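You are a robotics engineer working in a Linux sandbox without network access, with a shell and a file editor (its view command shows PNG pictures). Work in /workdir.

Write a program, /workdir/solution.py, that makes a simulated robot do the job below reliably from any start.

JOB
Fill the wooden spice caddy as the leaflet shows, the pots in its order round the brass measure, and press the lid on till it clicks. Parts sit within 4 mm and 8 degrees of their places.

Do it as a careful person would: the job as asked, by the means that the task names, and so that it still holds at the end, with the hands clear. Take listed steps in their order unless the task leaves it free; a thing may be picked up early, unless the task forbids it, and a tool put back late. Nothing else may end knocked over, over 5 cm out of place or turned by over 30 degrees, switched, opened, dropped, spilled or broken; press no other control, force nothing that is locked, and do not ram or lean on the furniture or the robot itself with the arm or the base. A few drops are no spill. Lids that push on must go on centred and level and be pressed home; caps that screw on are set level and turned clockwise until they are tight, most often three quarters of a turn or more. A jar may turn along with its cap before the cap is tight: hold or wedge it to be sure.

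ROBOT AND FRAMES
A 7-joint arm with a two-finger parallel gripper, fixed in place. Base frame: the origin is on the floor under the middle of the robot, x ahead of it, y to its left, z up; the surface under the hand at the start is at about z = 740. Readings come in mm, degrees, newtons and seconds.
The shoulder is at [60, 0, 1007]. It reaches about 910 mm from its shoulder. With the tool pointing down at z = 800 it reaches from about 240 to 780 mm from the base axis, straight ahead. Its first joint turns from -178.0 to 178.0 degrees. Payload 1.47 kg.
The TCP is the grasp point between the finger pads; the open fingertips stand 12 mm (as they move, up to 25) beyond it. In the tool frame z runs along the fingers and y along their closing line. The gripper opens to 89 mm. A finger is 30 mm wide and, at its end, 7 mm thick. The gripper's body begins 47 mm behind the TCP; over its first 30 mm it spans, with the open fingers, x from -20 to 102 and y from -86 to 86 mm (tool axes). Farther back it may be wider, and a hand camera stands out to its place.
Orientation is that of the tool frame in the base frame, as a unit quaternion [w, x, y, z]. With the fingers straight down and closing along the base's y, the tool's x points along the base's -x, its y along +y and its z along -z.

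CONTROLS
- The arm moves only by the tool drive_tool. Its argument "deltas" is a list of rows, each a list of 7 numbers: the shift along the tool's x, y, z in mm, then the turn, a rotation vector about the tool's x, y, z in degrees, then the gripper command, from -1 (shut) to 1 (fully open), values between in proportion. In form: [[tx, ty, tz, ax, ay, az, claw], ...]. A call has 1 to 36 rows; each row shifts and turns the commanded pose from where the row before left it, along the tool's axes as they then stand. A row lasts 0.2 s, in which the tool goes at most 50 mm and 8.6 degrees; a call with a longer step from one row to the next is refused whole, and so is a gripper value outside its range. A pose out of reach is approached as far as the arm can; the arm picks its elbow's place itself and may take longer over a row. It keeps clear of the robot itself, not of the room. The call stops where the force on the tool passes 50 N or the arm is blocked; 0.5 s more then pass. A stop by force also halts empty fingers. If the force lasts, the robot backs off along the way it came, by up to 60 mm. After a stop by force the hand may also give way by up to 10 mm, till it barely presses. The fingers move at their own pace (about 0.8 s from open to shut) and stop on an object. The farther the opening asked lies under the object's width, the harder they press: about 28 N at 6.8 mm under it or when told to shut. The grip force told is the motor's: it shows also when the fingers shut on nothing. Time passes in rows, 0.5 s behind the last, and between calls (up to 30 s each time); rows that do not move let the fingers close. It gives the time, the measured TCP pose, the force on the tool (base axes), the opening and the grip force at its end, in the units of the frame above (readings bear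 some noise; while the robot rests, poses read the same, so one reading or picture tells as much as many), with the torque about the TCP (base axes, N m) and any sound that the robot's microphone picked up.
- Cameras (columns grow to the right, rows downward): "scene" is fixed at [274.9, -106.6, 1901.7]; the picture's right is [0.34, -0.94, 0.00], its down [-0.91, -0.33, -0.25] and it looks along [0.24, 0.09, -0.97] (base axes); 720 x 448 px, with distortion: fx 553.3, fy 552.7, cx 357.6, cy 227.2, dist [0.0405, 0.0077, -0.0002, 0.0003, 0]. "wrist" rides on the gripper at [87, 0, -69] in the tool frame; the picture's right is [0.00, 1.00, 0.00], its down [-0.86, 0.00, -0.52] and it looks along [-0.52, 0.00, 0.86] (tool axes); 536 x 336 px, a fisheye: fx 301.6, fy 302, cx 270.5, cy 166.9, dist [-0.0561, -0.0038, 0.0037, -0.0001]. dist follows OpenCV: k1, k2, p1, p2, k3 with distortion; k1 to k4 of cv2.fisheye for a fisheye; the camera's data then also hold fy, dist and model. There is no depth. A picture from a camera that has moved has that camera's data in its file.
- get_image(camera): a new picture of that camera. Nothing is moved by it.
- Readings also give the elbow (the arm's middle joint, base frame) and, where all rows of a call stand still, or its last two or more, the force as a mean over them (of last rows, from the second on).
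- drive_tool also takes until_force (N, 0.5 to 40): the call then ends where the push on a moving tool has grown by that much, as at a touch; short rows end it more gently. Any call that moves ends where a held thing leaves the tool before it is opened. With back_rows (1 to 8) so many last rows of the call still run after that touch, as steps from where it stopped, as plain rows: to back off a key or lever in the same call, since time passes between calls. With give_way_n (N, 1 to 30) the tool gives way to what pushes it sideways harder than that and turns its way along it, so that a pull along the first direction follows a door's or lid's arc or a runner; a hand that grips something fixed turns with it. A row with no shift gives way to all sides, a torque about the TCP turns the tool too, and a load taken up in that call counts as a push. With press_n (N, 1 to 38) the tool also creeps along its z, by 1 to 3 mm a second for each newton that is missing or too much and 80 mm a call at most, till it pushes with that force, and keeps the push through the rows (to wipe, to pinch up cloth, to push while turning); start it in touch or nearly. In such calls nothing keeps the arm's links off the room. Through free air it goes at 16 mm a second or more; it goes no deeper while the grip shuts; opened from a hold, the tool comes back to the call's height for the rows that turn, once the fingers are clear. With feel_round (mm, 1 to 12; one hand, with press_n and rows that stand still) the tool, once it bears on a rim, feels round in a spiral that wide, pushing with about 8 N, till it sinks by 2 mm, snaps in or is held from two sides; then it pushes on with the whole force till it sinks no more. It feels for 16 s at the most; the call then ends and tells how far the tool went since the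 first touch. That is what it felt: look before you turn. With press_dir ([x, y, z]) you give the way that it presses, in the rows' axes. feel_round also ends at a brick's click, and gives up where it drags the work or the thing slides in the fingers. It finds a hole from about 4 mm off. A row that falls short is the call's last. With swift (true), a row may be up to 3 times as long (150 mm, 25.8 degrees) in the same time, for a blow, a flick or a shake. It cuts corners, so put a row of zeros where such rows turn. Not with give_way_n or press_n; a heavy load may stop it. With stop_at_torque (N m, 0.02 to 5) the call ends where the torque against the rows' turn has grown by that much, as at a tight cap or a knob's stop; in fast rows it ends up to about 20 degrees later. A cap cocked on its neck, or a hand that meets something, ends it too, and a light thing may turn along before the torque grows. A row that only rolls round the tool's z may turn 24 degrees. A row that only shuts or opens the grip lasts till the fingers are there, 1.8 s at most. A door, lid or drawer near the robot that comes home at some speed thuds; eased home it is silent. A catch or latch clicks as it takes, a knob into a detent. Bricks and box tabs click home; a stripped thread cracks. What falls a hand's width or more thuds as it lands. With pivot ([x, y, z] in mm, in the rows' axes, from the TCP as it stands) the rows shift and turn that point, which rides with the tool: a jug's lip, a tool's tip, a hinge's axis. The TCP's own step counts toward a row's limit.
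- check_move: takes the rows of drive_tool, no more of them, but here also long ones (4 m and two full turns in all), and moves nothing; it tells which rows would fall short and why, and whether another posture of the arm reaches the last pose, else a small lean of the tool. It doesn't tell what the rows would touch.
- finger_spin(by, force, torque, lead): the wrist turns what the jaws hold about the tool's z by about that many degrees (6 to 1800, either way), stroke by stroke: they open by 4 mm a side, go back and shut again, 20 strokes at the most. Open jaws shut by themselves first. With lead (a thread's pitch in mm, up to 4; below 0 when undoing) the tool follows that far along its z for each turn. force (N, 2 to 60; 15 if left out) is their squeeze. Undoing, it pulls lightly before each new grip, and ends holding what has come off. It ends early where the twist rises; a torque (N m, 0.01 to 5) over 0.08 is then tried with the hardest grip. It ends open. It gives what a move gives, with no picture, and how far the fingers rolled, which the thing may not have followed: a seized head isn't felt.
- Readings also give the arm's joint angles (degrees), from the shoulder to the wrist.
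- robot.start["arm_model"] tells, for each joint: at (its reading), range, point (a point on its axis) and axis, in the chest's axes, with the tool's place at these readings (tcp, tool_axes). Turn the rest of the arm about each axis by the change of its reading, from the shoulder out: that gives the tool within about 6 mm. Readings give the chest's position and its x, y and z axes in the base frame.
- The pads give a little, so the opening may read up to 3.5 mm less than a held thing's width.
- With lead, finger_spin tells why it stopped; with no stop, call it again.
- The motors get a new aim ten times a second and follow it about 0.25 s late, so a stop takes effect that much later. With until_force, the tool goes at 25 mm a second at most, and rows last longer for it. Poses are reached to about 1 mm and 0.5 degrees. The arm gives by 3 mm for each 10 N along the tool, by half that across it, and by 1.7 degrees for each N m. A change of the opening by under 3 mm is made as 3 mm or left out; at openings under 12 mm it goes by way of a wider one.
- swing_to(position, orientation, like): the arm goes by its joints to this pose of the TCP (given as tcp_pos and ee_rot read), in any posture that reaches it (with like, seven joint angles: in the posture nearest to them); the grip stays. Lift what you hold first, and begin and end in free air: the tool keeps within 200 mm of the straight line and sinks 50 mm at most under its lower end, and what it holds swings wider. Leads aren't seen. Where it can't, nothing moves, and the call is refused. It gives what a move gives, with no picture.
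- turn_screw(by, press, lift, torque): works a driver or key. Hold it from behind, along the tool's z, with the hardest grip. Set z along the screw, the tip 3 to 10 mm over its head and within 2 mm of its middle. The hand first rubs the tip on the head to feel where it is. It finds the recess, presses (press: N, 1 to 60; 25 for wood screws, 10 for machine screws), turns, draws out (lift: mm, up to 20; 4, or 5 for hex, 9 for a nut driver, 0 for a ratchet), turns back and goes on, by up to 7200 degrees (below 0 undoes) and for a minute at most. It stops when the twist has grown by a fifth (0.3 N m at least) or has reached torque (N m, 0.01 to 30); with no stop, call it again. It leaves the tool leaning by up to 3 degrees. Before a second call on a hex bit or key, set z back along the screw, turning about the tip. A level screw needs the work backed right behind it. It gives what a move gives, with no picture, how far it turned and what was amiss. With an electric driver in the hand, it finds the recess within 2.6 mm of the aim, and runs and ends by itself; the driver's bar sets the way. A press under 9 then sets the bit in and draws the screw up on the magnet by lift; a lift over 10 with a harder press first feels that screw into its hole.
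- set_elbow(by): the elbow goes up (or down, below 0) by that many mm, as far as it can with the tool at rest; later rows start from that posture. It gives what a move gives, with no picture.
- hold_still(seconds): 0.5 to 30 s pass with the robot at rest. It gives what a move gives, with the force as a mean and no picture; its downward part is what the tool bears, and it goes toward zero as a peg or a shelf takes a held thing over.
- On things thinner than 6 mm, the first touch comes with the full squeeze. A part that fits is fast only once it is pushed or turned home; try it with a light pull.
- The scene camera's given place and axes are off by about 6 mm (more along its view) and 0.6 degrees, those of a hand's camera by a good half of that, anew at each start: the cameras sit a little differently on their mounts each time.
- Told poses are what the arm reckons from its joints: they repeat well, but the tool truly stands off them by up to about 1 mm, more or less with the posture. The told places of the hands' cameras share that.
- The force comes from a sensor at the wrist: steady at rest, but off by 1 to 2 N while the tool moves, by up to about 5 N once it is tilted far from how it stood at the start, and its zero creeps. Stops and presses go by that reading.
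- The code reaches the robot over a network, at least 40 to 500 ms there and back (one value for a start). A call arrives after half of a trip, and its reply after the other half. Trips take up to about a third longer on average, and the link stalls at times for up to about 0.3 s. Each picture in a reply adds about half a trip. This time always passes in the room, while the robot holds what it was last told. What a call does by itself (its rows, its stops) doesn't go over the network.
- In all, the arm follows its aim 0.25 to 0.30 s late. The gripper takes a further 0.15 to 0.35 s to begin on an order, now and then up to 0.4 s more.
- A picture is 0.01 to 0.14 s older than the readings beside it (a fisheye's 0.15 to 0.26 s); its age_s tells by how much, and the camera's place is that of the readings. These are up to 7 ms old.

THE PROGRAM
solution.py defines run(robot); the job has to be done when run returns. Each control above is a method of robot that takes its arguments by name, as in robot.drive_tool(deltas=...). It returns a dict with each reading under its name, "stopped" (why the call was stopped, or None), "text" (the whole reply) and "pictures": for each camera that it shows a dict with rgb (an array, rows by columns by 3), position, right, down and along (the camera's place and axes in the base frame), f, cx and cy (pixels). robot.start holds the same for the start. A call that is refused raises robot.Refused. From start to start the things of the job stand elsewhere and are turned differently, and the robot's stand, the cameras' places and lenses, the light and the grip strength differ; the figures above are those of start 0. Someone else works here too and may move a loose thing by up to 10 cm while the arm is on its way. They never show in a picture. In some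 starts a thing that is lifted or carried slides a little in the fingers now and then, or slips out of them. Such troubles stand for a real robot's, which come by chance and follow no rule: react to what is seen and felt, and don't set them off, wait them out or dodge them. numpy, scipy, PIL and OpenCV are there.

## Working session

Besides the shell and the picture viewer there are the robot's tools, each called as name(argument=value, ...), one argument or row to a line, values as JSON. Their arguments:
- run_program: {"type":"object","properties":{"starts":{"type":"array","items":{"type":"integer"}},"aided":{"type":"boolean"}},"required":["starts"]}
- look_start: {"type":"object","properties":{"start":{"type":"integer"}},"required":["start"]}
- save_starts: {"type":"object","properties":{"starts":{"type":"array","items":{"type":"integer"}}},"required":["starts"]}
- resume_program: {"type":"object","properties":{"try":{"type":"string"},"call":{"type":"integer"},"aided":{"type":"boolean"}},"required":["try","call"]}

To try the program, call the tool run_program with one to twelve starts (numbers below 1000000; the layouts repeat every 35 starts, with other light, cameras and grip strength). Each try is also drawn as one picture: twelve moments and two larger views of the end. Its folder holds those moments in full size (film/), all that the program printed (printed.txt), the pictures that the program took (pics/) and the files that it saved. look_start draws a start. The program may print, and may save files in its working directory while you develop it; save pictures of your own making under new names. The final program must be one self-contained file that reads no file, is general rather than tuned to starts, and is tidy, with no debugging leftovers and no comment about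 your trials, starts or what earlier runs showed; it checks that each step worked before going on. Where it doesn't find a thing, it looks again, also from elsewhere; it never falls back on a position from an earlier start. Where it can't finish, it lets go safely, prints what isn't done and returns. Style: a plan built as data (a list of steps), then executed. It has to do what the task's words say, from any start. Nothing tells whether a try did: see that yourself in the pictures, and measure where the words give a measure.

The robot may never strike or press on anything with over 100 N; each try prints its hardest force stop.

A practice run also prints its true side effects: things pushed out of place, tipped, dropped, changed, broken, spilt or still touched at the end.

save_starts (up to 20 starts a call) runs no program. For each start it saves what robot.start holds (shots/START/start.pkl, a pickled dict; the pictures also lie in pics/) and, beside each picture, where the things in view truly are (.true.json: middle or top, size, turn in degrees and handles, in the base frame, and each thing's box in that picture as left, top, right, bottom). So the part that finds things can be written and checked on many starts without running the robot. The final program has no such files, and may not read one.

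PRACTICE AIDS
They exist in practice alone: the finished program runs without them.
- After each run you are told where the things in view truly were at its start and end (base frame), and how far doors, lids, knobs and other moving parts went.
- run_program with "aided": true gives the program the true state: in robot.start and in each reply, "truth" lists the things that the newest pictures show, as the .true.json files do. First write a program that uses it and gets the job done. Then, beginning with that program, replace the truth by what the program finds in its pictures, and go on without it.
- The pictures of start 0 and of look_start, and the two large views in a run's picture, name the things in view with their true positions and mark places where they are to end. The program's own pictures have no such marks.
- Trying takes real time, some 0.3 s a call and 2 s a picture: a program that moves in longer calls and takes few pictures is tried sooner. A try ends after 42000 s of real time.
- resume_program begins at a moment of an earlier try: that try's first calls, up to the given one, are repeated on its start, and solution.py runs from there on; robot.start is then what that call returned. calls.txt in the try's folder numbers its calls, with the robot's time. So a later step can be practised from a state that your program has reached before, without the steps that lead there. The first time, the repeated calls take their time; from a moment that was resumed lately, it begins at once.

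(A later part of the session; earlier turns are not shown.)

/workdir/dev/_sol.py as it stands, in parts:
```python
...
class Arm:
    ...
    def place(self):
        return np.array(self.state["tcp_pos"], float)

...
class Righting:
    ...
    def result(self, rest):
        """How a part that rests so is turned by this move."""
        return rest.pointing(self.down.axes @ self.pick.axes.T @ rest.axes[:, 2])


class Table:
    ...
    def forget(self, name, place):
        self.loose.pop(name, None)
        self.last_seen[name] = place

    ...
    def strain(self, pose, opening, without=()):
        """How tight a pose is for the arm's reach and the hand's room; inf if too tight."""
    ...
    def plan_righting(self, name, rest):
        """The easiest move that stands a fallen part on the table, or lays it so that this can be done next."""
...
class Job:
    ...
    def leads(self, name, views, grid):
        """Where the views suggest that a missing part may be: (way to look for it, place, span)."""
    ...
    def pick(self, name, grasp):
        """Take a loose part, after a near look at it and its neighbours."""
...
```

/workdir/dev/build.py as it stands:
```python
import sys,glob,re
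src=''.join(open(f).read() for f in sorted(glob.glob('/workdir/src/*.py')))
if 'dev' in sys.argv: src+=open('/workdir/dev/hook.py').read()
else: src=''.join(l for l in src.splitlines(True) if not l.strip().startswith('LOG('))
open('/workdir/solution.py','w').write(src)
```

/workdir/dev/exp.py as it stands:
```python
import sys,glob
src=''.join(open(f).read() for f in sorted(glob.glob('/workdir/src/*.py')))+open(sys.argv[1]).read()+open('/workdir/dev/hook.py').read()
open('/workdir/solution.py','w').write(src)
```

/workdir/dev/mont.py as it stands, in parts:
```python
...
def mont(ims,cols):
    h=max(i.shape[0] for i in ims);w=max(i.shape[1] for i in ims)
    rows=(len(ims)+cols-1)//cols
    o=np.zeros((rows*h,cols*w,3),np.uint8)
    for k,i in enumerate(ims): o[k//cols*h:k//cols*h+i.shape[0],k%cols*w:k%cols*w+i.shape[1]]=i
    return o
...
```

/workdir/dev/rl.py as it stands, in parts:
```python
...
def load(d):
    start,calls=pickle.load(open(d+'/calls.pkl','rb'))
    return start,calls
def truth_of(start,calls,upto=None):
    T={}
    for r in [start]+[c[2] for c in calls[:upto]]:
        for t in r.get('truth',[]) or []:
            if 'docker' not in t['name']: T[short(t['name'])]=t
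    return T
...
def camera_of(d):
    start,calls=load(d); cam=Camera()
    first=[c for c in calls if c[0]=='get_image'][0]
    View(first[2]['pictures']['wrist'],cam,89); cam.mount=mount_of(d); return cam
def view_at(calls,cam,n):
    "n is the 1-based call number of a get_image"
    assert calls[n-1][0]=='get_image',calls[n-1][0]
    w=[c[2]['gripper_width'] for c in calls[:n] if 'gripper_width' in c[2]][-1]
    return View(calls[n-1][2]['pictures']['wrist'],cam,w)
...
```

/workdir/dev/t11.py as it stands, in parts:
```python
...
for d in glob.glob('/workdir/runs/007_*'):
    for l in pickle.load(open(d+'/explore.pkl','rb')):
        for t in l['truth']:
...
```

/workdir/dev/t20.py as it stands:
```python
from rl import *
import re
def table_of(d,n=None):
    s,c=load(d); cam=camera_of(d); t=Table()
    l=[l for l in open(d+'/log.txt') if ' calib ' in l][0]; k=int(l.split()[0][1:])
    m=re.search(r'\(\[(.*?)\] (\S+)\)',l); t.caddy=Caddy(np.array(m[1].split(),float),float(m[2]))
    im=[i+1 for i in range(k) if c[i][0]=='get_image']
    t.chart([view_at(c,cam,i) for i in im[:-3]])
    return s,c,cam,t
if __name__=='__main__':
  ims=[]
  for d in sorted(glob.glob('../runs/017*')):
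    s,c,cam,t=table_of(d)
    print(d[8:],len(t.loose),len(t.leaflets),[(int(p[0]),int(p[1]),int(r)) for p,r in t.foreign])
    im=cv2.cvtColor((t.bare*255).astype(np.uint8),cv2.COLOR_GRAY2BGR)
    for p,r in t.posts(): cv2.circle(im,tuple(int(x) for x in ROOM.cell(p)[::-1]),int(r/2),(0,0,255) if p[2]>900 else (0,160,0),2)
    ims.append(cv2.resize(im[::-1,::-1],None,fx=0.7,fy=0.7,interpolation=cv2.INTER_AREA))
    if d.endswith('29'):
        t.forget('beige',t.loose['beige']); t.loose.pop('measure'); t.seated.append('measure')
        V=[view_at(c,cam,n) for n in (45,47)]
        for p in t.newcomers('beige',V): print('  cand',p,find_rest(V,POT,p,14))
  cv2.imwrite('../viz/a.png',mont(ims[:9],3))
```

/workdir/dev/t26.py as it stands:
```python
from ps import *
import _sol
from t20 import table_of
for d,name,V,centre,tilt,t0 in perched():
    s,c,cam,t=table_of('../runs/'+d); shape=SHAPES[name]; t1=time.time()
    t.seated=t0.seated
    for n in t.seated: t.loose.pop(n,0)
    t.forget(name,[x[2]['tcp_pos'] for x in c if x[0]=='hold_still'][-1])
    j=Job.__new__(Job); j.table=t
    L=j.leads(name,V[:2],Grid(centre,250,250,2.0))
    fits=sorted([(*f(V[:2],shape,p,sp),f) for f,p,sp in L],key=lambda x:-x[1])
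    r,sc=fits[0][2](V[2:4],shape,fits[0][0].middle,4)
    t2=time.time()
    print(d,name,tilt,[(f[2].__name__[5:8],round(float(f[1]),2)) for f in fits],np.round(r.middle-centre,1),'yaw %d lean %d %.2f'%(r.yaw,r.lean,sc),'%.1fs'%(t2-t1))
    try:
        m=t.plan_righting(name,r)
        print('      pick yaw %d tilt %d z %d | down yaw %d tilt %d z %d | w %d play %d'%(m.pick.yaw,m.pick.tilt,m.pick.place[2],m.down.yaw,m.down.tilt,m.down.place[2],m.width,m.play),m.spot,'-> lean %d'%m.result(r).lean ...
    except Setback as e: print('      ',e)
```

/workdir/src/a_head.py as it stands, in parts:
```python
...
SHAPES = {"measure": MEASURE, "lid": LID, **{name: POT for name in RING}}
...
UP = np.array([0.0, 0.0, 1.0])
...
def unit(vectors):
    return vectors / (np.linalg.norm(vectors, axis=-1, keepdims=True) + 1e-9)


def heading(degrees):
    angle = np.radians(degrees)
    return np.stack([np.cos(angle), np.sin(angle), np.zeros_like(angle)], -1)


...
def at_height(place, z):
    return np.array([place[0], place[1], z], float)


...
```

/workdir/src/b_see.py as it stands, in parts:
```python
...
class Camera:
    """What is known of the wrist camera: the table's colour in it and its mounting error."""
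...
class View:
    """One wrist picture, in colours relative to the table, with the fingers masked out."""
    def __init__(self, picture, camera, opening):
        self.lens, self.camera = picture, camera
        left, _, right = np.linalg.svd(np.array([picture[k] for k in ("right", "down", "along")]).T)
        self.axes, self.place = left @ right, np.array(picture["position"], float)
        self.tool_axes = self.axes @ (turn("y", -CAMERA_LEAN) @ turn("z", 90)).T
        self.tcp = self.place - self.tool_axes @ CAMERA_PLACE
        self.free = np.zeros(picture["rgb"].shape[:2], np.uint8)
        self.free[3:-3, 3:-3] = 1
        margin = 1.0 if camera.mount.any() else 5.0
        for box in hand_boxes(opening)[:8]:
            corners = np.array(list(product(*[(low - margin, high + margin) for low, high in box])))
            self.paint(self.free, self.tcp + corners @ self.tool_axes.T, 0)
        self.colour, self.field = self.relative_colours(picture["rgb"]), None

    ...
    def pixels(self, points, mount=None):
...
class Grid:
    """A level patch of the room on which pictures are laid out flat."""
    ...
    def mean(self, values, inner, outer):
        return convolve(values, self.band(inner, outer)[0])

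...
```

```bash
cd /workdir/dev; cat lib.py hook.py; cat ps.py; time python3 t26.py
```

```text
import sys,glob,pickle,time,os
import numpy as np
np.set_printoptions(suppress=True,precision=2,linewidth=200)
sys.path.insert(0,'/workdir/dev')
src=''.join(open(f).read() for f in sorted(glob.glob('/workdir/src/*.py')))
open('/workdir/dev/_sol.py','w').write(src)
from _sol import *
import _sol
from mont import mont
def short(n): return n.split()[0] if 'pot' in n else n.split()[-1]
_sol.LOG=lambda *a:None


import pickle as _pickle, traceback as _tb
np.set_printoptions(suppress=True, precision=2, linewidth=400, legacy='1.25')
_calls = []; _log = []
def _fmt(x):
    if isinstance(x, (float, np.floating)): return '%.2f' % x
    if isinstance(x, (tuple, list)): return '(' + ' '.join(map(_fmt, x)) + ')'
    if isinstance(x, dict): return '{' + ' '.join(k + ':' + _fmt(v) for k, v in x.items()) + '}'
    if hasattr(x, '__dataclass_fields__'): return _fmt([getattr(x, k) for k in x.__dataclass_fields__])
    return str(x)
def LOG(*a):
    _log.append('#%d ' % len(_calls) + ' '.join(map(_fmt, a)))
class _Proxy:
    def __init__(s, r): s._r = r; s.start = r.start; s.Refused = r.Refused
    def __getattr__(s, n):
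        def f(**k):
            try: r = getattr(s._r, n)(**k)
            except s._r.Refused as e:
                _calls.append((n, k, {'refused': str(e)})); LOG('REFUSED', n, e); raise
            _calls.append((n, k, r))
            if r.get('stopped') and 'changed by as much' not in r['stopped']: LOG('STOP', r['stopped'])
            if r.get('heard'): LOG('HEARD', r['heard'])
            return r
        return f
_run = run
def run(robot):
    try: _run(_Proxy(robot))
    except Exception: _tb.print_exc(file=__import__('sys').stdout); LOG('CRASH', _tb.format_exc())
    finally:
        _pickle.dump((robot.start, _calls), open('calls.pkl', 'wb')); open('log.txt', 'w').write('\n'.join(_log) + '\n')
from rl import *
import re
def perched(pattern='../runs/0[12][90]_*'):
    for d in sorted(glob.glob(pattern)):
        if not os.path.exists(d+'/log.txt'): continue
        L=open(d+'/log.txt').read().splitlines(); l=[l for l in L if ' sample ' in l]
        if not l: continue
        l=l[0]; s,c=load(d); cam=camera_of(d); name=l.split()[2]
        g=re.findall(r'\((.*?)\)',l); V=[view_at(c,cam,int(n)) for n in g[0].split()]
        centre=np.array(re.search(r'\[(.*?)\]',l)[1].split(),float); tilt=float(l.split(']')[1].split()[0])
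        t=Table(); m=re.search(r'\(\[(.*?)\] (\S+)\)',[l for l in L if ' calib ' in l][0]); t.caddy=Caddy(np.array(m[1].split(),float),float(m[2]))
        t.seated=g[1].split()
        yield d[8:],name,V,centre,tilt,t
019_start0 yellow 38.0 [('ask', 0.6), ('ask', 0.45), ('on_', 0.34), ('on_', 0.2), ('on_', 0.09)] [-0.5 -0.5  0.1] yaw -151 lean 36 0.60 9.4s
      pick yaw 28 tilt 30 z 815 | down yaw -4 tilt -5 z 787 | w 46 play 2 [456.   -34.   782.02] -> lean 1 strain 9.0 1.0s
019_start10 red 0.0 [('ask', 0.79), ('ask', 0.55), ('on_', 0.18), ('on_', 0.17), ('on_', 0.13), ('on_', 0.11), ('on_', 0.07)] [-0.9  0.4 -0.7] yaw 0 lean 0 0.70 9.2s
      pick yaw 0 tilt 0 z 808 | down yaw -5 tilt 0 z 778 | w 46 play 8 [516.   -40.   781.54] -> lean 0 strain 0.0 2.6s
019_start11 yellow 65.0 [('ask', 0.57), ('on_', 0.35), ('ask', 0.32), ('on_', 0.19), ('on_', 0.16), ('on_', 0.15), ('on_', 0.12), ('on_', 0.1), ('on_', 0.0)] [ 2.   0.4 -0.8] yaw -92 lean 68 0.58 10.2s
      pick yaw -92 tilt -10 z 802 | down yaw -29 tilt 55 z 772 | w 46 play 8 [ 508.   -252.    781.98] -> lean 3 strain 7.6 0.9s
019_start12 brown 31.0 [('ask', 0.59), ('ask', 0.37), ('on_', 0.19), ('on_', 0.15)] [-0.2  2.   0.5] yaw -21 lean 30 0.67 8.6s
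      pick yaw -21 tilt 0 z 803 | down yaw 14 tilt 30 z 776 | w 46 play 8 [452.   100.   782.25] -> lean 0 strain 0.0 1.0s
019_start2 red 34.0 [('ask', 0.56), ('ask', 0.4), ('on_', 0.29), ('on_', 0.09)] [ 0.4 -1.7 -1.1] yaw -35 lean 32 0.64 8.8s
      pick yaw -35 tilt -30 z 810 | down yaw -17 tilt 0 z 787 | w 46 play 8 [ 526.   -148.    781.82] -> lean 2 strain 0.2 0.9s
019_start4 black 62.0 [('ask', 0.63), ('on_', 0.35), ('ask', 0.3), ('on_', 0.17), ('on_', 0.09), ('on_', 0.0)] [-0.6  0.2  0.2] yaw -70 lean 62 0.60 9.3s
      pick yaw -70 tilt -10 z 808 | down yaw 20 tilt 50 z 782 | w 46 play 8 [630.  208.  781.9] -> lean 2 strain 1.8 0.8s
019_start5 green 17.0 [('ask', 0.69), ('ask', 0.55), ('ask', 0.47), ('ask', 0.38), ('on_', 0.32), ('ask', 0.24), ('ask', 0.2), ('on_', 0.17), ('on_', 0.17), ('on_', 0.14)] [-0.1 -0.   1.2] yaw -113 lean 16 0.67 21.3s
      pick yaw 66 tilt 15 z 812 | down yaw 15 tilt 0 z 787 | w 46 play 8 [694.  180.  782.6] -> lean 1 strain 0.0 1.3s
019_start6 measure 0.0 [('ask', 0.69), ('on_', 0.3)] [-0.2 -0.3 -0. ] yaw 9 lean 0 0.68 4.3s
      pick yaw 9 tilt 0 z 809 | down yaw -6 tilt 0 z 779 | w 32 play 8 [574.   -60.   780.41] -> lean 0 strain 0.0 2.3s
019_start8 beige 58.0 [('ask', 0.52), ('ask', 0.32), ('on_', 0.26), ('on_', 0.15)] [-0.3  0.7 -0.4] yaw -13 lean 59 0.53 8.9s
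      pick yaw -13 tilt -30 z 808 | down yaw 3 tilt 30 z 785 | w 46 play 8 [472.    22.   781.59] -> lean 0 strain 0.0 0.8s
019_start9 yellow 43.0 [('ask', 0.65), ('ask', 0.52), ('on_', 0.22), ('on_', 0.15), ('on_', 0.15), ('on_', 0.14), ('on_', 0.13), ('on_', 0.06), ('on_', 0.04)] [ 0.5 -0.2 -2.3] yaw 109 lean 43 0.70 10.0s
      pick yaw 109 tilt 0 z 801 | down yaw -42 tilt 45 z 774 | w 46 play 8 [ 446.   -354.    781.56] -> lean 1 strain 0.1 0.9s
020_start0 lid 18.0 [('ask', 0.82)] [ 1.2 -0.2  0.4] yaw -106 lean 18 0.76 11.5s
      pick yaw -106 tilt -20 z 850 | down yaw -28 tilt 0 z 820 | w 30 play 8 [ 578.   -276.    814.06] -> lean 1 strain 0.0 0.6s
020_start2 lid 21.0 [('ask', 0.65)] [-0.2 -1.5 -0.7] yaw -99 lean 21 0.63 11.2s
      pick yaw -99 tilt -20 z 854 | down yaw -26 tilt 0 z 820 | w 30 play 8 [ 616.   -278.    813.64] -> lean 1 strain 0.0 0.6s
020_start4 lid 20.0 [('ask', 0.8)] [-0.1  0.7 -0.9] yaw -99 lean 19 0.80 11.0s
      pick yaw -99 tilt -20 z 853 | down yaw -23 tilt 0 z 820 | w 30 play 8 [ 646.   -256.    813.87] -> lean 0 strain 0.0 0.6s
020_start5 lid 20.0 [('ask', 0.8)] [0.6 0.6 1.1] yaw -97 lean 20 0.77 10.9s
      pick yaw -97 tilt -20 z 854 | down yaw -24 tilt 0 z 820 | w 30 play 8 [ 652.   -268.    814.89] -> lean 0 strain 0.0 0.6s
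020_start6 lid 17.0 [('ask', 0.8)] [ 0.4 -0.7 -0.4] yaw -108 lean 17 0.77 11.3s
      pick yaw 71 tilt 15 z 857 | down yaw -20 tilt 0 z 820 | w 30 play 8 [ 572.   -188.    814.41] -> lean 2 strain 0.0 0.8s
020_start8 lid 17.0 [('ask', 0.79)] [-0.   0.8 -0. ] yaw -129 lean 17 0.75 11.5s
      pick yaw 50 tilt 15 z 849 | down yaw -27 tilt 0 z 820 | w 30 play 8 [ 558.   -258.    813.62] -> lean 2 strain 0.0 0.9s
real	4m9.201s
user	4m11.607s
sys	0m4.141s
```

```bash
cd /workdir/dev; for s in 33 19 16; do echo == $s; tail -25 ../runs/021_start$s/log.txt | cut -c1-330; done
```

```text
== 33
#81 after green [ 4.    3.53 -0.  ] 0.17
#85 leads green ((([ 936. -552.  761.] 0 180) 0.09) (([1002.  496.  763.] 102 90) 0.11) (([593.48 -53.33 775.29] 59.14 83.16) 0.22))
#93 leads green ((([ 936. -552.  761.] 0 180) 0.09) (([992. 490. 761.] 0 180) 0.07) (([642. 544. 763.] 174 90) 0.20))
#93 SETBACK seat the green pot the green pot was not found
#95 after green [ 3.94 -3.99  0.  ] 0.19
#97 after green [ 3.59  3.98 -0.  ] 0.16
#101 leads green ((([ 936. -552.  761.] 0 180) 0.10) (([1004.  496.  761.] 0 180) 0.11) (([716. 528. 761.] 0 180) 0.12) (([598.32 -55.98 806.31] 58.77 87.59) 0.25))
#109 leads green ((([ 936. -552.  761.] 0 180) 0.10) (([1004.  496.  761.] 0 180) 0.11) (([642. 544. 763.] 174 90) 0.19) (([498. 658. 763.] 300 90) 0.09))
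#109 SETBACK seat the green pot the green pot was not found
#111 after green [ 3.6  -3.58 -0.  ] 0.15
#113 after green [4.01 3.31 0.  ] 0.17
#117 leads green ((([1004.  498.  761.] 0 180) 0.11) (([ 936. -552.  761.] 0 180) 0.10) (([718. 528. 761.] 0 180) 0.12) (([594.49 -52.88 804.03] 58.81 84.98) 0.27))
#119 unwind (-23.70 4.50 58.10 109.90 -29.50 33.10 38.90) ([ 592.14  314.84 1086.43] 14.27 39.54)
#127 leads green ((([ 930. -568.  761.] 0 0) 0.00) (([1004.  496.  761.] 0 180) 0.11) (([632. 544. 763.] 18 90) 0.19) (([520. 632. 763.] 12 90) 0.09))
#127 SETBACK seat the green pot the green pot was not found
#129 after green [ 3.79 -4.   -0.  ] 0.20
#131 after green [ 4.41  4.34 -0.  ] 0.28
#135 leads green ((([ 932. -552.  761.] 0 180) 0.09) (([1002.  496.  763.] 102 90) 0.11) (([718. 528. 761.] 0 180) 0.13) (([920. 634. 761.] 0 0) 0.19) (([591.62 -55.08 789.51] 58.86 91.06) 0.25))
#143 leads green ((([ 926. -568.  761.] 0 0) 0.00) (([976. 474. 761.] 0 180) 0.07) (([644. 544. 763.] 174 90) 0.18))
#143 SETBACK seat the green pot the green pot was not found
#145 after green [ 3.7  -4.03 -0.  ] 0.16
#147 after green [ 3.8   3.87 -0.  ] 0.21
#151 leads green ((([ 936. -552.  761.] 0 180) 0.10) (([1002.  494.  763.] 102 90) 0.10) (([716. 526. 761.] 0 180) 0.12) (([596.5  -55.8  794.94] 61.97 88.10) 0.23))
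#159 leads green ((([ 936. -552.  761.] 0 180) 0.10) (([976. 476. 761.] 0 180) 0.07) (([642. 542. 763.] 174 90) 0.20) (([518. 654. 761.] 0 180) 0.09))
#159 SETBACK seat the green pot the green pot was not found
== 19
#65 found beige ([1006. -536.  761.] 0 0) 0.00
#65 SETBACK seat the beige pot the beige pot was not found
#67 after beige [ 4.14 -4.29 -0.  ] 0.35
#69 after beige [ 4.17  4.35 -0.01] 0.25
#73 leads beige ((([ 260. -590.  761.] 0 0) 0.11) (([ 824. -140.  763.] 180 90) 0.09) (([700. 316. 763.] 162 90) 0.15))
#81 leads beige ((([690. 290. 761.] 0 0) 0.11) (([572. 410. 763.] 180 90) 0.10))
#81 SETBACK seat the beige pot the beige pot was not found
#83 after beige [ 3.65 -3.92 -0.01] 0.31
#85 after beige [ 3.94  4.23 -0.  ] 0.23
#89 leads beige ((([ 260. -588.  761.] 0 0) 0.11) (([ 816. -118.  763.] 210 90) 0.10) (([702. 296. 763.] 228 90) 0.13))
#97 leads beige ((([1008. -530.  761.] 0 0) 0.30) (([690. 290. 761.] 0 0) 0.10) (([572. 410. 763.] 180 90) 0.10))
#99 found beige ([1004. -534.  761.] 0 0) 0.00
#99 SETBACK seat the beige pot the beige pot was not found
#101 after beige [ 4.01 -3.85 -0.01] 0.29
#103 after beige [ 4.15  3.72 -0.  ] 0.26
#107 leads beige ((([ 752. -676.  761.] 0 0) 0.15) (([ 260. -592.  761.] 0 0) 0.11) (([ 844. -114.  761.] 0 180) 0.12) (([700. 316. 763.] 162 90) 0.13))
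#115 leads beige ((([690. 290. 761.] 0 0) 0.11) (([572. 410. 763.] 180 90) 0.10))
#115 SETBACK seat the beige pot the beige pot was not found
#115 unwind (1.30 2.90 -50.20 109.00 32.20 37.90 -48.00) ([ 499.29 -422.51 1087.57] -20.52 38.80)
#119 after beige [ 3.65 -3.99 -0.  ] 0.31
#121 after beige [4.27 3.66 0.01] 0.25
#125 leads beige ((([ 750. -678.  761.] 0 0) 0.15) (([ 844. -116.  761.] 0 180) 0.11) (([ 260. -592.  761.] 0 0) 0.10) (([702. 312. 763.] 156 90) 0.14))
#133 leads beige ((([1010. -530.  761.] 0 0) 0.31) (([690. 290. 761.] 0 0) 0.11) (([550. 404. 763.] 306 90) 0.09))
#135 found beige ([1006. -534.  761.] 0 0) 0.00
#135 SETBACK seat the beige pot the beige pot was not found
== 16
#79 after green [ 3.84 -4.37  0.  ] 0.22
#81 after green [2.1  0.31 0.  ] 0.23
#85 leads green ((([534. 372. 761.] 0 0) 0.18) (([632. 410. 763.] 204 90) 0.07) (([418.52 -51.51 790.07] -51.39 117.49) 0.56))
#89 found green ([418.71 -52.   790.05] -52.02 117.33) 0.60
#89 SETBACK seat the green pot the green pot has fallen where it can't be reached
#91 after green [ 3.66 -4.39 -0.01] 0.20
#93 after green [ 1.89  0.24 -0.01] 0.23
#97 leads green ((([534. 372. 761.] 0 0) 0.22) (([618. 390. 761.] 0 180) 0.06) (([418.7  -51.89 789.95] -51.63 116.94) 0.56))
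#101 found green ([418.94 -51.79 790.06] -52.01 117.28) 0.62
#101 SETBACK seat the green pot the green pot has fallen where it can't be reached
#103 after green [ 4.05 -4.08 -0.01] 0.21
#105 after green [2.58 0.43 0.  ] 0.23
#109 leads green ((([534. 372. 761.] 0 0) 0.23) (([616. 390. 761.] 0 180) 0.07) (([418.46 -51.58 789.34] -51.81 117.02) 0.57))
#113 found green ([418.95 -51.67 789.88] -51.90 117.63) 0.60
#113 SETBACK seat the green pot the green pot has fallen where it can't be reached
#115 after green [ 4.37 -4.33 -0.  ] 0.22
#117 after green [ 2.34  0.02 -0.01] 0.22
#121 leads green ((([534. 376. 761.] 0 0) 0.25) (([612. 380. 761.] 0 0) 0.07) (([418.47 -51.74 789.9 ] -51.70 116.88) 0.57))
#125 found green ([418.61 -51.83 790.02] -51.53 117.73) 0.60
#125 SETBACK seat the green pot the green pot has fallen where it can't be reached
#127 after green [ 3.7  -4.02 -0.01] 0.21
#129 after green [ 2.51  0.04 -0.01] 0.24
#133 leads green ((([536. 376. 761.] 0 0) 0.23) (([616. 390. 761.] 0 180) 0.08) (([418.69 -52.06 789.62] -52.03 116.71) 0.57))
#137 found green ([418.47 -51.65 789.65] -51.99 117.78) 0.60
#137 SETBACK seat the green pot the green pot has fallen where it can't be reached
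```

```bash
cd /workdir/dev; grep -h " drop " ../runs/021_start{33,19,16}/log.txt | cut -c1-200
cat > t30.py <<'E'
from rl import *
from t20 import table_of
import re
cases=[('021_start19','beige',(51,53),['measure']),('021_start33','green',(83,85),['measure','beige','black']),('021_start16','green',(83,85),['measure','beige','black'])]
for d,name,nn,seated in cases:
    s,c,cam,t=table_of('../runs/'+d); shape=SHAPES[name]
    t.seated=seated
    for n in seated: t.loose.pop(n,0)
    last=[x[2]['tcp_pos'] for x in c[:nn[0]] if x[0]=='hold_still'][-1]
    t.forget(name,last)
    tr=truth_of(s,c,nn[1])[name]
    V=[view_at(c,cam,n) for n in nn]
    j=Job.__new__(Job); j.table=t; t1=time.time()
    L=j.leads(name,V,Grid(last,250,250,2.0))
    fits=sorted([(*f(V,shape,p,sp),f,p) for f,p,sp in L],key=lambda x:-x[1])
    print(d,name,'truth',tr['centre'],tr['tilt'],'%.1fs'%(time.time()-t1))
    for r,sc,f,p in fits[:4]: print('   ',f.__name__,p,r.middle,'yaw %d lean %d %.2f'%(r.yaw,r.lean,sc))
    try:
        r=fits[0][0]; m=t.plan_righting(name,r)
        print('      pick yaw %d tilt %d z %d | down yaw %d tilt %d z %d | w %d play %d'%(m.pick.yaw,m.pick.tilt,m.pick.place[2],m.down.yaw,m.down.tilt,m.down.place[2],m.width,m.play),m.spot,'-> lean %d'%m.result(r).lean,'strain %.1f'%t.strain(m.pick,m.width+2*m.play,(name,)))
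    except Setback as e: print('      ',e)
E
time python3 t30.py
```

```text
#75 drop green 10 16 ((699.00 96.00 823.00) 0 middle 67.86 seat 86.47)
#43 drop beige 3 5 ((672.00 -88.00 763.00) 90 middle 135.15 seat 63.45)
#75 drop green 12 15 ((418.00 -52.00 789.00) 117 middle 65.94 seat 5.79)
021_start19 beige truth [672.0, -88.0, 763.0] 90 1.9s
    find_on_table [674. -90. 763.] [672. -88. 763.] yaw 102 lean 90 0.44
    find_on_table [ 516. -204.  763.] [ 508. -190.  761.] yaw 0 lean 0 0.32
    find_on_table [566. -34. 763.] [564. -42. 761.] yaw 0 lean 180 0.24
    find_on_table [680. 296. 763.] [670. 302. 763.] yaw 300 lean 90 0.16
      pick yaw 102 tilt -30 z 775 | down yaw 0 tilt 55 z 772 | w 46 play 8 [718.     8.   781.45] -> lean 4 strain 0.0
021_start33 green truth [699.0, 96.0, 823.0] 0 8.4s
    find_askew [705.61 108.56 817.6 ] [698.01  95.22 822.84] yaw 6 lean 0 0.70
    find_askew [717.61 122.56 789.6 ] [703.37 104.87 805.56] yaw 69 lean 165 0.46
    find_on_table [736. 430. 763.] [724. 434. 761.] yaw 0 lean 0 0.35
    find_askew [601.61 -49.44 789.6 ] [598.86 -56.74 795.39] yaw 60 lean 87 0.24
      pick yaw 6 tilt 0 z 837 | down yaw 23 tilt 0 z 778 | w 46 play 8 [568.  220.  781.6] -> lean 0 strain 0.0
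021_start16 green truth [418.0, -52.0, 789.0] 117 5.4s
    find_askew [420.17 -56.2  790.09] [419.38 -51.56 794.08] yaw -49 lean 120 0.49
    find_askew [422.17 -60.2  818.09] [421.3  -55.46 804.78] yaw -51 lean 120 0.30
      pick yaw -49 tilt -30 z 804 | down yaw -14 tilt 0 z 778 | w 46 play 2 [ 528.   -118.    782.09] -> lean 90 strain 13.1
real	0m32.175s
user	0m32.802s
sys	0m0.372s
```

```bash
cd /workdir; cp -r src src_v4; python3 dev/exp.py dev/x9.py
```

```text
(no output)
```

run_program(
  starts=[33,16,19,13,20,27],
  aided=true,
)

```text
start 33: the program ran to its end; ended at 824 s after 362 calls; force stops 0; side effects: none; picture: runs/022_start33/film.png
truly, at the start (base frame, mm): round wooden spice caddy middle [652.0, 46.0, 757.0], turned -94.0 degrees; yellow turmeric pot middle [465.0, 381.0, 761.0], turned -113.0 degrees; red chilli pot middle [394.0, 72.0, 761.0], turned -11.0 degrees; white salt pot middle [763.0, 276.0, 761.0], turned 49.0 degrees; green fennel pot middle [656.0, 367.0, 761.0], turned -106.0 degrees; black mustard pot middle [574.0, 303.0, 761.0], turned 101.0 degrees; beige coriander pot middle [460.0, 210.0, 761.0], turned 4.0 degrees; brown cumin pot middle [673.0, 243.0, 761.0], turned -164.0 degrees; brass measure middle [436.0, 0.0, 760.0], turned 139.0 degrees; wooden window lid middle [580.0, -244.0, 777.0], turned 99.0 degrees
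truly, at the end (base frame, mm): round wooden spice caddy middle [652.0, 46.0, 757.0], turned -94.0 degrees; yellow turmeric pot middle [580.0, 52.0, 781.0], turned -85.0 degrees; red chilli pot middle [603.0, -5.0, 781.0], turned -23.0 degrees; white salt pot middle [662.0, -24.0, 781.0], turned -156.0 degrees; green fennel pot middle [715.0, 11.0, 781.0], turned -92.0 degrees; black mustard pot middle [718.0, 73.0, 781.0], turned 66.0 degrees; beige coriander pot middle [673.0, 116.0, 781.0], turned -13.0 degrees; brown cumin pot middle [612.0, 106.0, 781.0], turned 129.0 degrees; brass measure middle [652.0, 46.0, 780.0], turned 171.0 degrees; wooden window lid middle [652.0, 47.0, 804.0], turned 57.0 degrees; spice caddy leaflet middle [884.0, 0.0, 873.0], turned -90.0 degrees
seat the measure: dropped on purpose
seat the white pot: dropped on purpose
seat the brown pot: dropped on purpose
check the filling and set the lid on: dropped on purpose
The caddy is filled and its lid has clicked home.

start 16: the program ran to its end; ended at 760 s after 353 calls; force stops 0; side effects: none; picture: runs/022_start16/film.png
truly, at the start (base frame, mm): round wooden spice caddy middle [374.0, -2.0, 757.0], turned 93.0 degrees; yellow turmeric pot middle [866.0, 184.0, 761.0], turned 60.0 degrees; red chilli pot middle [704.0, 35.0, 761.0], turned -92.0 degrees; white salt pot middle [772.0, 225.0, 761.0], turned -91.0 degrees; green fennel pot middle [588.0, 233.0, 761.0], turned -170.0 degrees; black mustard pot middle [502.0, 183.0, 761.0], turned -108.0 degrees; beige coriander pot middle [630.0, 41.0, 761.0], turned 42.0 degrees; brown cumin pot middle [645.0, -77.0, 761.0], turned -62.0 degrees; brass measure middle [529.0, -51.0, 760.0], turned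 177.0 degrees; wooden window lid middle [527.0, -311.0, 777.0], turned -54.0 degrees; blue guide ring middle [545.0, 430.0, 745.0], turned -134.0 degrees; white studded wheel middle [635.0, 430.0, 747.0], turned 141.0 degrees; white studded wheel middle [555.0, 520.0, 747.0], turned 107.0 degrees; red guide ring middle [730.0, 420.0, 745.0], turned 90.0 degrees; black spacer middle [640.0, 520.0, 745.0], turned 158.0 degrees; beech handle middle [715.0, 515.0, 776.0], turned 90.0 degrees
truly, at the end (base frame, mm): round wooden spice caddy middle [374.0, -2.0, 757.0], turned 93.0 degrees; yellow turmeric pot middle [308.0, 25.0, 781.0], turned -47.0 degrees; red chilli pot middle [310.0, -37.0, 781.0], turned -142.0 degrees; white salt pot middle [360.0, -73.0, 781.0], turned -120.0 degrees; green fennel pot middle [422.0, -56.0, 781.0], turned -69.0 degrees; black mustard pot middle [445.0, 2.0, 781.0], turned -151.0 degrees; beige coriander pot middle [416.0, 55.0, 781.0], turned 48.0 degrees; brown cumin pot middle [356.0, 66.0, 781.0], turned -47.0 degrees; brass measure middle [374.0, -3.0, 780.0], turned -179.0 degrees; wooden window lid middle [374.0, -2.0, 804.0], turned 5.0 degrees
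seat the green pot: the fingers missed the green pot
seat the green pot: the green pot stands differently than planned for
seat the green pot: dropped on purpose
seat the red pot: dropped on purpose
seat the yellow pot: dropped on purpose
check the filling and set the lid on: dropped on purpose
The caddy is filled and its lid has clicked home.

start 19: the program ran to its end; ended at 1083 s after 455 calls; force stops 0; side effects: none; picture: runs/022_start19/film.png
truly, at the start (base frame, mm): round wooden spice caddy middle [682.0, -222.0, 757.0], turned -175.0 degrees; yellow turmeric pot middle [430.0, 30.0, 761.0], turned 0.0 degrees; red chilli pot middle [506.0, -183.0, 761.0], turned -108.0 degrees; white salt pot middle [740.0, 143.0, 761.0], turned 52.0 degrees; green fennel pot middle [888.0, 52.0, 761.0], turned 53.0 degrees; black mustard pot middle [553.0, 1.0, 761.0], turned 95.0 degrees; beige coriander pot middle [675.0, -53.0, 761.0], turned -4.0 degrees; brown cumin pot middle [510.0, 78.0, 761.0], turned -63.0 degrees; brass measure middle [475.0, -439.0, 760.0], turned -132.0 degrees; wooden window lid middle [694.0, -562.0, 777.0], turned 8.0 degrees; blue guide ring middle [595.0, 230.0, 745.0], turned -134.0 degrees; white studded wheel middle [605.0, 320.0, 747.0], turned 107.0 degrees; docker axle middle [655.0, 430.0, 848.0], turned -90.0 degrees; white studded wheel middle [685.0, 230.0, 747.0], turned 141.0 degrees; black spacer middle [690.0, 320.0, 745.0], turned 158.0 degrees; beech handle middle [765.0, 315.0, 776.0], turned 90.0 degrees
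truly, at the end (base frame, mm): round wooden spice caddy middle [682.0, -222.0, 757.0], turned -175.0 degrees; yellow turmeric pot middle [614.0, -245.0, 781.0], turned -64.0 degrees; red chilli pot middle [658.0, -289.0, 781.0], turned -46.0 degrees; white salt pot middle [720.0, -283.0, 781.0], turned 61.0 degrees; green fennel pot middle [755.0, -231.0, 781.0], turned 40.0 degrees; black mustard pot middle [733.0, -172.0, 781.0], turned 94.0 degrees; beige coriander pot middle [676.0, -150.0, 781.0], turned -13.0 degrees; brown cumin pot middle [621.0, -181.0, 781.0], turned -84.0 degrees; brass measure middle [682.0, -221.0, 780.0], turned -33.0 degrees; wooden window lid middle [682.0, -222.0, 804.0], turned -58.0 degrees; spice caddy leaflet middle [935.0, -250.0, 873.0], turned -90.0 degrees
seat the measure: dropped on purpose
seat the black pot: a move was stopped in row 7: the held thing left the tool
seat the green pot: dropped on purpose
seat the red pot: dropped on purpose
check the filling and set the lid on: dropped on purpose
The caddy is filled and its lid has clicked home.

start 13: the program ran to its end; ended at 739 s after 338 calls; force stops 0; side effects: none; picture: runs/022_start13/film.png
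truly, at the start (base frame, mm): round wooden spice caddy middle [643.0, -15.0, 757.0], turned -87.0 degrees; yellow turmeric pot middle [549.0, 244.0, 761.0], turned 26.0 degrees; red chilli pot middle [443.0, 264.0, 761.0], turned 88.0 degrees; white salt pot middle [868.0, 309.0, 761.0], turned -54.0 degrees; green fennel pot middle [376.0, 340.0, 761.0], turned -78.0 degrees; black mustard pot middle [426.0, 102.0, 761.0], turned -60.0 degrees; beige coriander pot middle [639.0, 196.0, 761.0], turned 106.0 degrees; brown cumin pot middle [647.0, 326.0, 761.0], turned 42.0 degrees; brass measure middle [417.0, -40.0, 760.0], turned -6.0 degrees; wooden window lid middle [505.0, -332.0, 777.0], turned -46.0 degrees
truly, at the end (base frame, mm): round wooden spice caddy middle [643.0, -15.0, 757.0], turned -87.0 degrees; yellow turmeric pot middle [571.0, -18.0, 781.0], turned -72.0 degrees; red chilli pot middle [602.0, -73.0, 781.0], turned 40.0 degrees; white salt pot middle [663.0, -83.0, 781.0], turned 65.0 degrees; green fennel pot middle [709.0, -41.0, 781.0], turned 103.0 degrees; black mustard pot middle [707.0, 19.0, 781.0], turned -68.0 degrees; beige coriander pot middle [654.0, 55.0, 781.0], turned 91.0 degrees; brown cumin pot middle [595.0, 40.0, 781.0], turned 17.0 degrees; brass measure middle [643.0, -16.0, 780.0], turned -7.0 degrees; wooden window lid middle [643.0, -15.0, 804.0], turned -89.0 degrees; spice caddy leaflet middle [877.0, -33.0, 873.0], turned -91.0 degrees
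seat the beige pot: a move was stopped in row 5: the held thing left the tool
seat the green pot: dropped on purpose
seat the white pot: dropped on purpose
seat the red pot: dropped on purpose
seat the yellow pot: a move was stopped in row 6: the held thing left the tool
check the filling and set the lid on: dropped on purpose
The caddy is filled and its lid has clicked home.

start 20: the program ran to its end; ended at 756 s after 379 calls; force stops 0; side effects: none; picture: runs/022_start20/film.png
truly, at the start (base frame, mm): round wooden spice caddy middle [687.0, -45.0, 757.0], turned -95.0 degrees; yellow turmeric pot middle [656.0, 149.0, 761.0], turned -69.0 degrees; red chilli pot middle [488.0, 53.0, 761.0], turned -144.0 degrees; white salt pot middle [713.0, 317.0, 761.0], turned -31.0 degrees; green fennel pot middle [743.0, 165.0, 761.0], turned -90.0 degrees; black mustard pot middle [470.0, 259.0, 761.0], turned 103.0 degrees; beige coriander pot middle [559.0, 208.0, 761.0], turned 109.0 degrees; brown cumin pot middle [900.0, 217.0, 761.0], turned 88.0 degrees; brass measure middle [480.0, -181.0, 760.0], turned 151.0 degrees; wooden window lid middle [667.0, -356.0, 777.0], turned -66.0 degrees
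truly, at the end (base frame, mm): round wooden spice caddy middle [687.0, -45.0, 757.0], turned -95.0 degrees; yellow turmeric pot middle [616.0, -39.0, 781.0], turned 56.0 degrees; red chilli pot middle [637.0, -98.0, 781.0], turned -157.0 degrees; white salt pot middle [695.0, -116.0, 781.0], turned -62.0 degrees; green fennel pot middle [748.0, -82.0, 781.0], turned -161.0 degrees; black mustard pot middle [753.0, -20.0, 781.0], turned 72.0 degrees; beige coriander pot middle [709.0, 22.0, 781.0], turned 86.0 degrees; brown cumin pot middle [648.0, 16.0, 781.0], turned -56.0 degrees; brass measure middle [686.0, -45.0, 780.0], turned 171.0 degrees; wooden window lid middle [687.0, -45.0, 803.0], turned 38.0 degrees; spice caddy leaflet middle [934.0, -50.0, 873.0], turned -90.0 degrees
seat the beige pot: dropped on purpose
seat the brown pot: dropped on purpose
seat the yellow pot: dropped on purpose
check the filling and set the lid on: dropped on purpose
The caddy is filled and its lid has clicked home.

start 27: the program ran to its end; ended at 749 s after 375 calls; force stops 0; side effects: none; picture: runs/022_start27/film.png
truly, at the start (base frame, mm): round wooden spice caddy middle [620.0, 112.0, 757.0], turned -90.0 degrees; yellow turmeric pot middle [762.0, 455.0, 761.0], turned -124.0 degrees; red chilli pot middle [429.0, 270.0, 761.0], turned -53.0 degrees; white salt pot middle [612.0, 302.0, 761.0], turned 42.0 degrees; green fennel pot middle [745.0, 317.0, 761.0], turned 7.0 degrees; black mustard pot middle [536.0, 388.0, 761.0], turned 88.0 degrees; beige coriander pot middle [505.0, 483.0, 761.0], turned -141.0 degrees; brown cumin pot middle [610.0, 441.0, 761.0], turned 80.0 degrees; brass measure middle [436.0, 138.0,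 760.0], turned -161.0 degrees; wooden window lid middle [609.0, -195.0, 777.0], turned 49.0 degrees; spice caddy leaflet middle [884.0, 100.0, 873.0], turned -90.0 degrees
truly, at the end (base frame, mm): round wooden spice caddy middle [620.0, 112.0, 757.0], turned -90.0 degrees; yellow turmeric pot middle [549.0, 112.0, 781.0], turned -83.0 degrees; red chilli pot middle [574.0, 57.0, 781.0], turned -83.0 degrees; white salt pot middle [634.0, 42.0, 781.0], turned 17.0 degrees; green fennel pot middle [683.0, 81.0, 781.0], turned 30.0 degrees; black mustard pot middle [686.0, 144.0, 781.0], turned 55.0 degrees; beige coriander pot middle [635.0, 182.0, 781.0], turned 130.0 degrees; brown cumin pot middle [576.0, 170.0, 781.0], turned -156.0 degrees; brass measure middle [620.0, 112.0, 780.0], turned -170.0 degrees; wooden window lid middle [620.0, 112.0, 803.0], turned 10.0 degrees; spice caddy leaflet middle [884.0, 100.0, 873.0], turned -90.0 degrees
seat the measure: dropped on purpose
seat the beige pot: dropped on purpose
seat the brown pot: dropped on purpose
check the filling and set the lid on: dropped on purpose
The caddy is filled and its lid has clicked home.
```

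View /workdir/runs/022_start19/film.png

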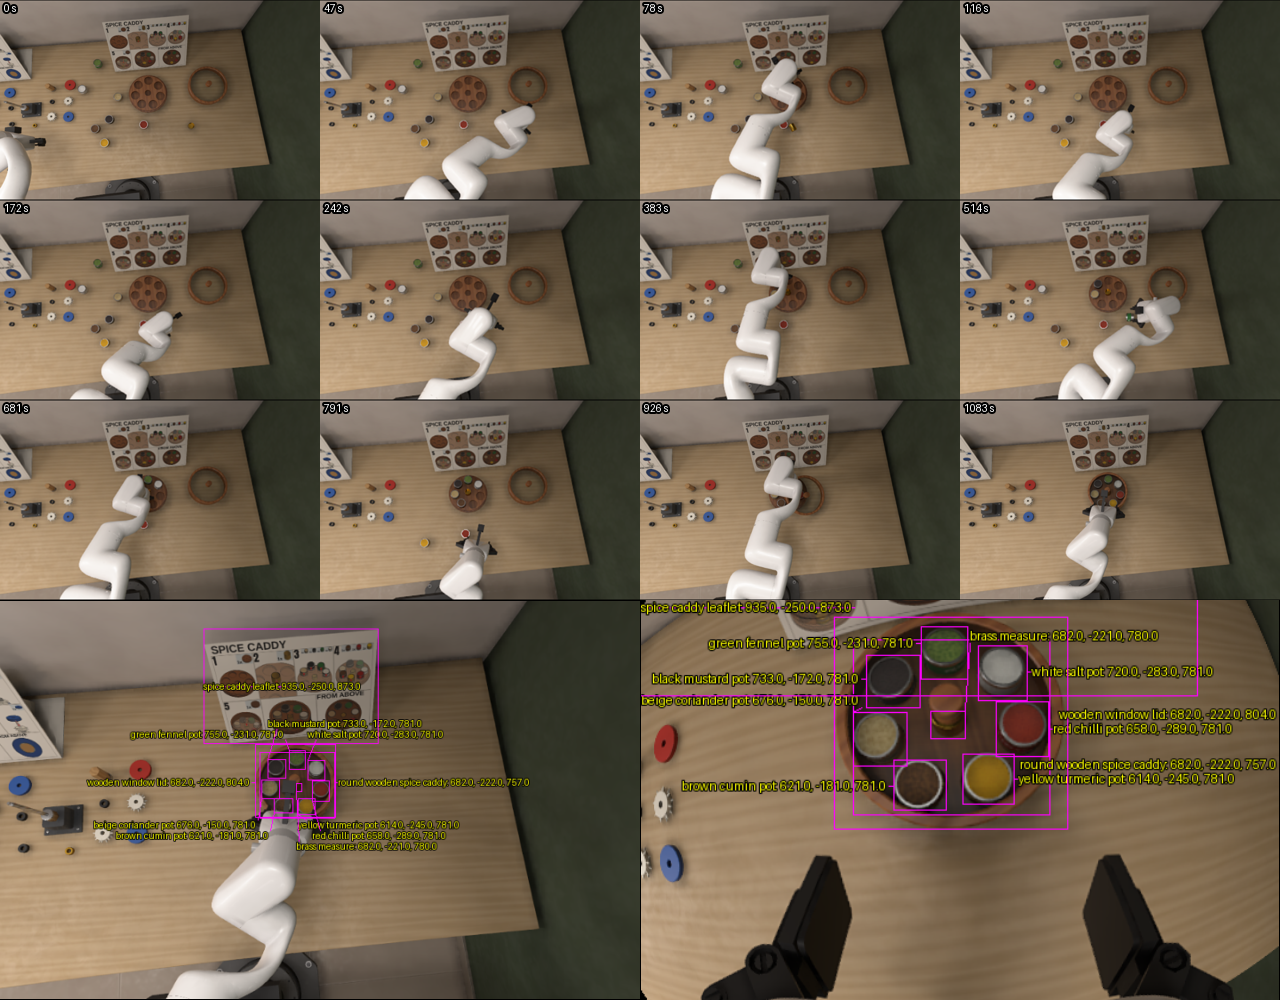

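```bash
cd /workdir; python3 dev/build.py; ls shots/19 shots/19/pics; ls runs/022_start19 runs/022_start19/film; ls runs/022_start19/pics | head -5; cat shots/19/pics/*scene.true.json | head -60
```

```text
shots/19:
pics
start.pkl

shots/19/pics:
000_scene.json
000_scene.png
000_scene.true.json
000_wrist.json
000_wrist.png
000_wrist.true.json
runs/022_start19:
calls.pkl
calls.txt
film
film.png
log.txt
pics
printed.txt
solution.py

runs/022_start19/film:
00_0s.png
01_47s.png
02_78s.png
03_116s.png
04_172s.png
05_242s.png
06_383s.png
07_514s.png
08_681s.png
09_791s.png
10_926s.png
11_1083s.png
000_scene.json
000_scene.png
000_wrist.json
000_wrist.png
002_wrist.json
{"time_s": 0.0, "things": [{"name": "round wooden spice caddy", "centre": [682.0, -222.0, 757.0], "size": [218.0, 218.0, 34.0], "yaw": -175.0, "tilt": 0, "foot_top_z": [740.0, 774.0], "box": [290, 168, 376, 252]}, {"name": "yellow turmeric pot", "centre": [430.0, 30.0, 761.0], "size": [46.0, 46.0, 42.0], "yaw": 0.0, "tilt": 0, "foot_top_z": [740.0, 782.0], "box": [225, 310, 249, 331]}, {"name": "red chilli pot", "centre": [506.0, -183.0, 761.0], "size": [46.0, 46.0, 42.0], "yaw": -108.0, "tilt": 0, "foot_top_z": [740.0, 782.0], "box": [313, 270, 333, 290]}, {"name": "white salt pot", "centre": [740.0, 143.0, 761.0], "size": [46.0, 46.0, 42.0], "yaw": 52.0, "tilt": 0, "foot_top_z": [740.0, 782.0], "box": [175, 190, 199, 212]}, {"name": "green fennel pot", "centre": [888.0, 52.0, 761.0], "size": [46.0, 46.0, 42.0], "yaw": 53.0, "tilt": 0, "foot_top_z": [740.0, 782.0], "box": [209, 132, 232, 155]}, {"name": "black mustard pot", "centre": [553.0, 1.0, 761.0], "size": [46.0, 46.0, 42.0], "yaw": 95.0, "tilt": 0, "foot_top_z": [740.0, 782.0], "box": [236, 258, 258, 279]}, {"name": "beige coriander pot", "centre": [675.0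, -53.0, 761.0], "size": [46.0, 46.0, 42.0], "yaw": -4.0, "tilt": 0, "foot_top_z": [740.0, 782.0], "box": [255, 207, 277, 229]}, {"name": "brown cumin pot", "centre": [510.0, 78.0, 761.0], "size": [46.0, 46.0, 42.0], "yaw": -63.0, "tilt": 0, "foot_top_z": [740.0, 782.0], "box": [203, 279, 228, 299]}, {"name": "brass measure", "centre": [475.0, -439.0, 760.0], "size": [32.0, 32.0, 40.0], "yaw": -132.0, "tilt": 0, "foot_top_z": [740.0, 780.0], "box": [422, 275, 437, 289]}, {"name": "wooden window lid", "centre": [694.0, -562.0, 777.0], "size": [217.0, 217.0, 74.0], "yaw": 8.0, "tilt": 0, "foot_top_z": [740.0, 814.0], "box": [422, 148, 512, 235]}, {"name": "blue guide ring", "centre": [595.0, 230.0, 745.0], "size": [56.0, 56.0, 11.0], "yaw": -134.0, "tilt": 0, "foot_top_z": [740.0, 751.0], "box": [142, 251, 166, 273]}, {"name": "white studded wheel", "centre": [605.0, 320.0, 747.0], "size": [54.0, 54.0, 14.0], "yaw": 107.0, "tilt": 0, "foot_top_z": [740.0, 754.0], "box": [104, 250, 128, 272]}, {"name": "docker axle", "centre": [655.0, 430.0, 848.0], "size": [30.0, 30.0, 206.0], "yaw": -90.0, "tilt": 0, "foot_top_z": [745.0, 951.0], "box": [7, 226, 66, 249]}, {"name": "white studded wheel", "centre": [685.0, 230.0, 747.0], "size": [54.0, 54.0, 14.0], "yaw": 141.0, "tilt": 0, "foot_top_z": [740.0, 754.0], "box": [142, 216, 166, 237]}, {"name": "black spacer", "centre": [690.0, 320.0, 745.0], "size": [24.0, 24.0, 11.0], "yaw": 158.0, "tilt": 0, "foot_top_z": [740.0, 751.0], "box": [112, 223, 123, 233]}, {"name": "beech handle", "centre": [765.0, 315.0, 776.0], "size": [30.0, 30.0, 72.0], "yaw": 90.0, "tilt": 0, "foot_top_z": [740.0, 812.0], "box": [100, 186, 127, 205]}]}
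```

```bash
cd /workdir/dev; cat > t31.py <<'E'
from rl import *
import json,re
from collections import defaultdict
best={}
def plane(centre,yaw,u0,u1,v0,v1,step):
    # u right (seen from the front), v up along the sheet
    back=heading(yaw+90); right=np.cross(back,UP)
    up=np.cos(np.radians(27))*UP+np.sin(np.radians(27))*back
    foot=at_height(centre,740)-96*back
    U,V=np.meshgrid(np.arange(u0,u1,step),np.arange(v1,v0,-step))
    return foot+U[...,None]*right+V[...,None]*up, np.cross(right,up)
for d in sorted(glob.glob('../runs/0*_start*')):
    n=int(d.split('start')[1])%35
    for f in glob.glob(d+'/calls.pkl')+glob.glob(d+'/explore.pkl'):
        if n in best and best[n][0]>0.0028 : continue
        try: x=pickle.load(open(f,'rb'))
        except Exception: continue
        R=[c[2] for c in x[1]] if f.endswith('calls.pkl') else x
        for r in R:
            if not isinstance(r,dict) or 'wrist' not in (r.get('pictures') or {}): continue
            L=[t for t in r.get('truth') or [] if t['name']=='spice caddy leaflet']
            if not L: continue
            p=r['pictures']['wrist']; cam=Camera()
            v=View.__new__(View); v.lens=p; v.camera=cam; v.axes=np.array([p[k] for k in('right','down','along')]).T; v.place=np.array(p['position'])
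            P,nrm=plane(L[0]['centre'],L[0]['yaw'],-70,215,0,150,15)
            px=v.pixels(P); ins=((px>3)&(px<[532,332])).all(-1).mean()
            if ins<0.9: continue
            s=v.place-P.mean((0,1)); sc=np.sqrt(max(unit(s)@nrm,0))/np.linalg.norm(s)*ins**6
            if n not in best or sc>best[n][0]:
                P,_=plane(L[0]['centre'],L[0]['yaw'],-215,215,-5,300,1.4)
                best[n]=(sc,cv2.remap(p['rgb'],v.pixels(P).astype(np.float32),None,cv2.INTER_CUBIC),d)
print(sorted(best), [k for k in range(35) if k not in best])
pickle.dump(best,open('leaf.pkl','wb'))
ims=[]
for n in sorted(best):
    im=best[n][1][...,::-1].copy(); im=np.clip(im*(225/np.percentile(im,85,axis=(0,1))),0,255).astype(np.uint8)
    cv2.putText(im,str(n),(2,20),0,0.7,(0,0,255),2); ims.append(im)
cv2.imwrite('../viz/a.png',mont(ims,6))
E
time python3 t31.py
```

```text
[0, 1, 2, 3, 4, 6, 8, 9, 10, 11, 12, 13, 16, 19, 20, 25, 27, 30, 31, 32, 33] [5, 7, 14, 15, 17, 18, 21, 22, 23, 24, 26, 28, 29, 34]
real	0m3.826s
user	0m2.151s
sys	0m1.529s
```

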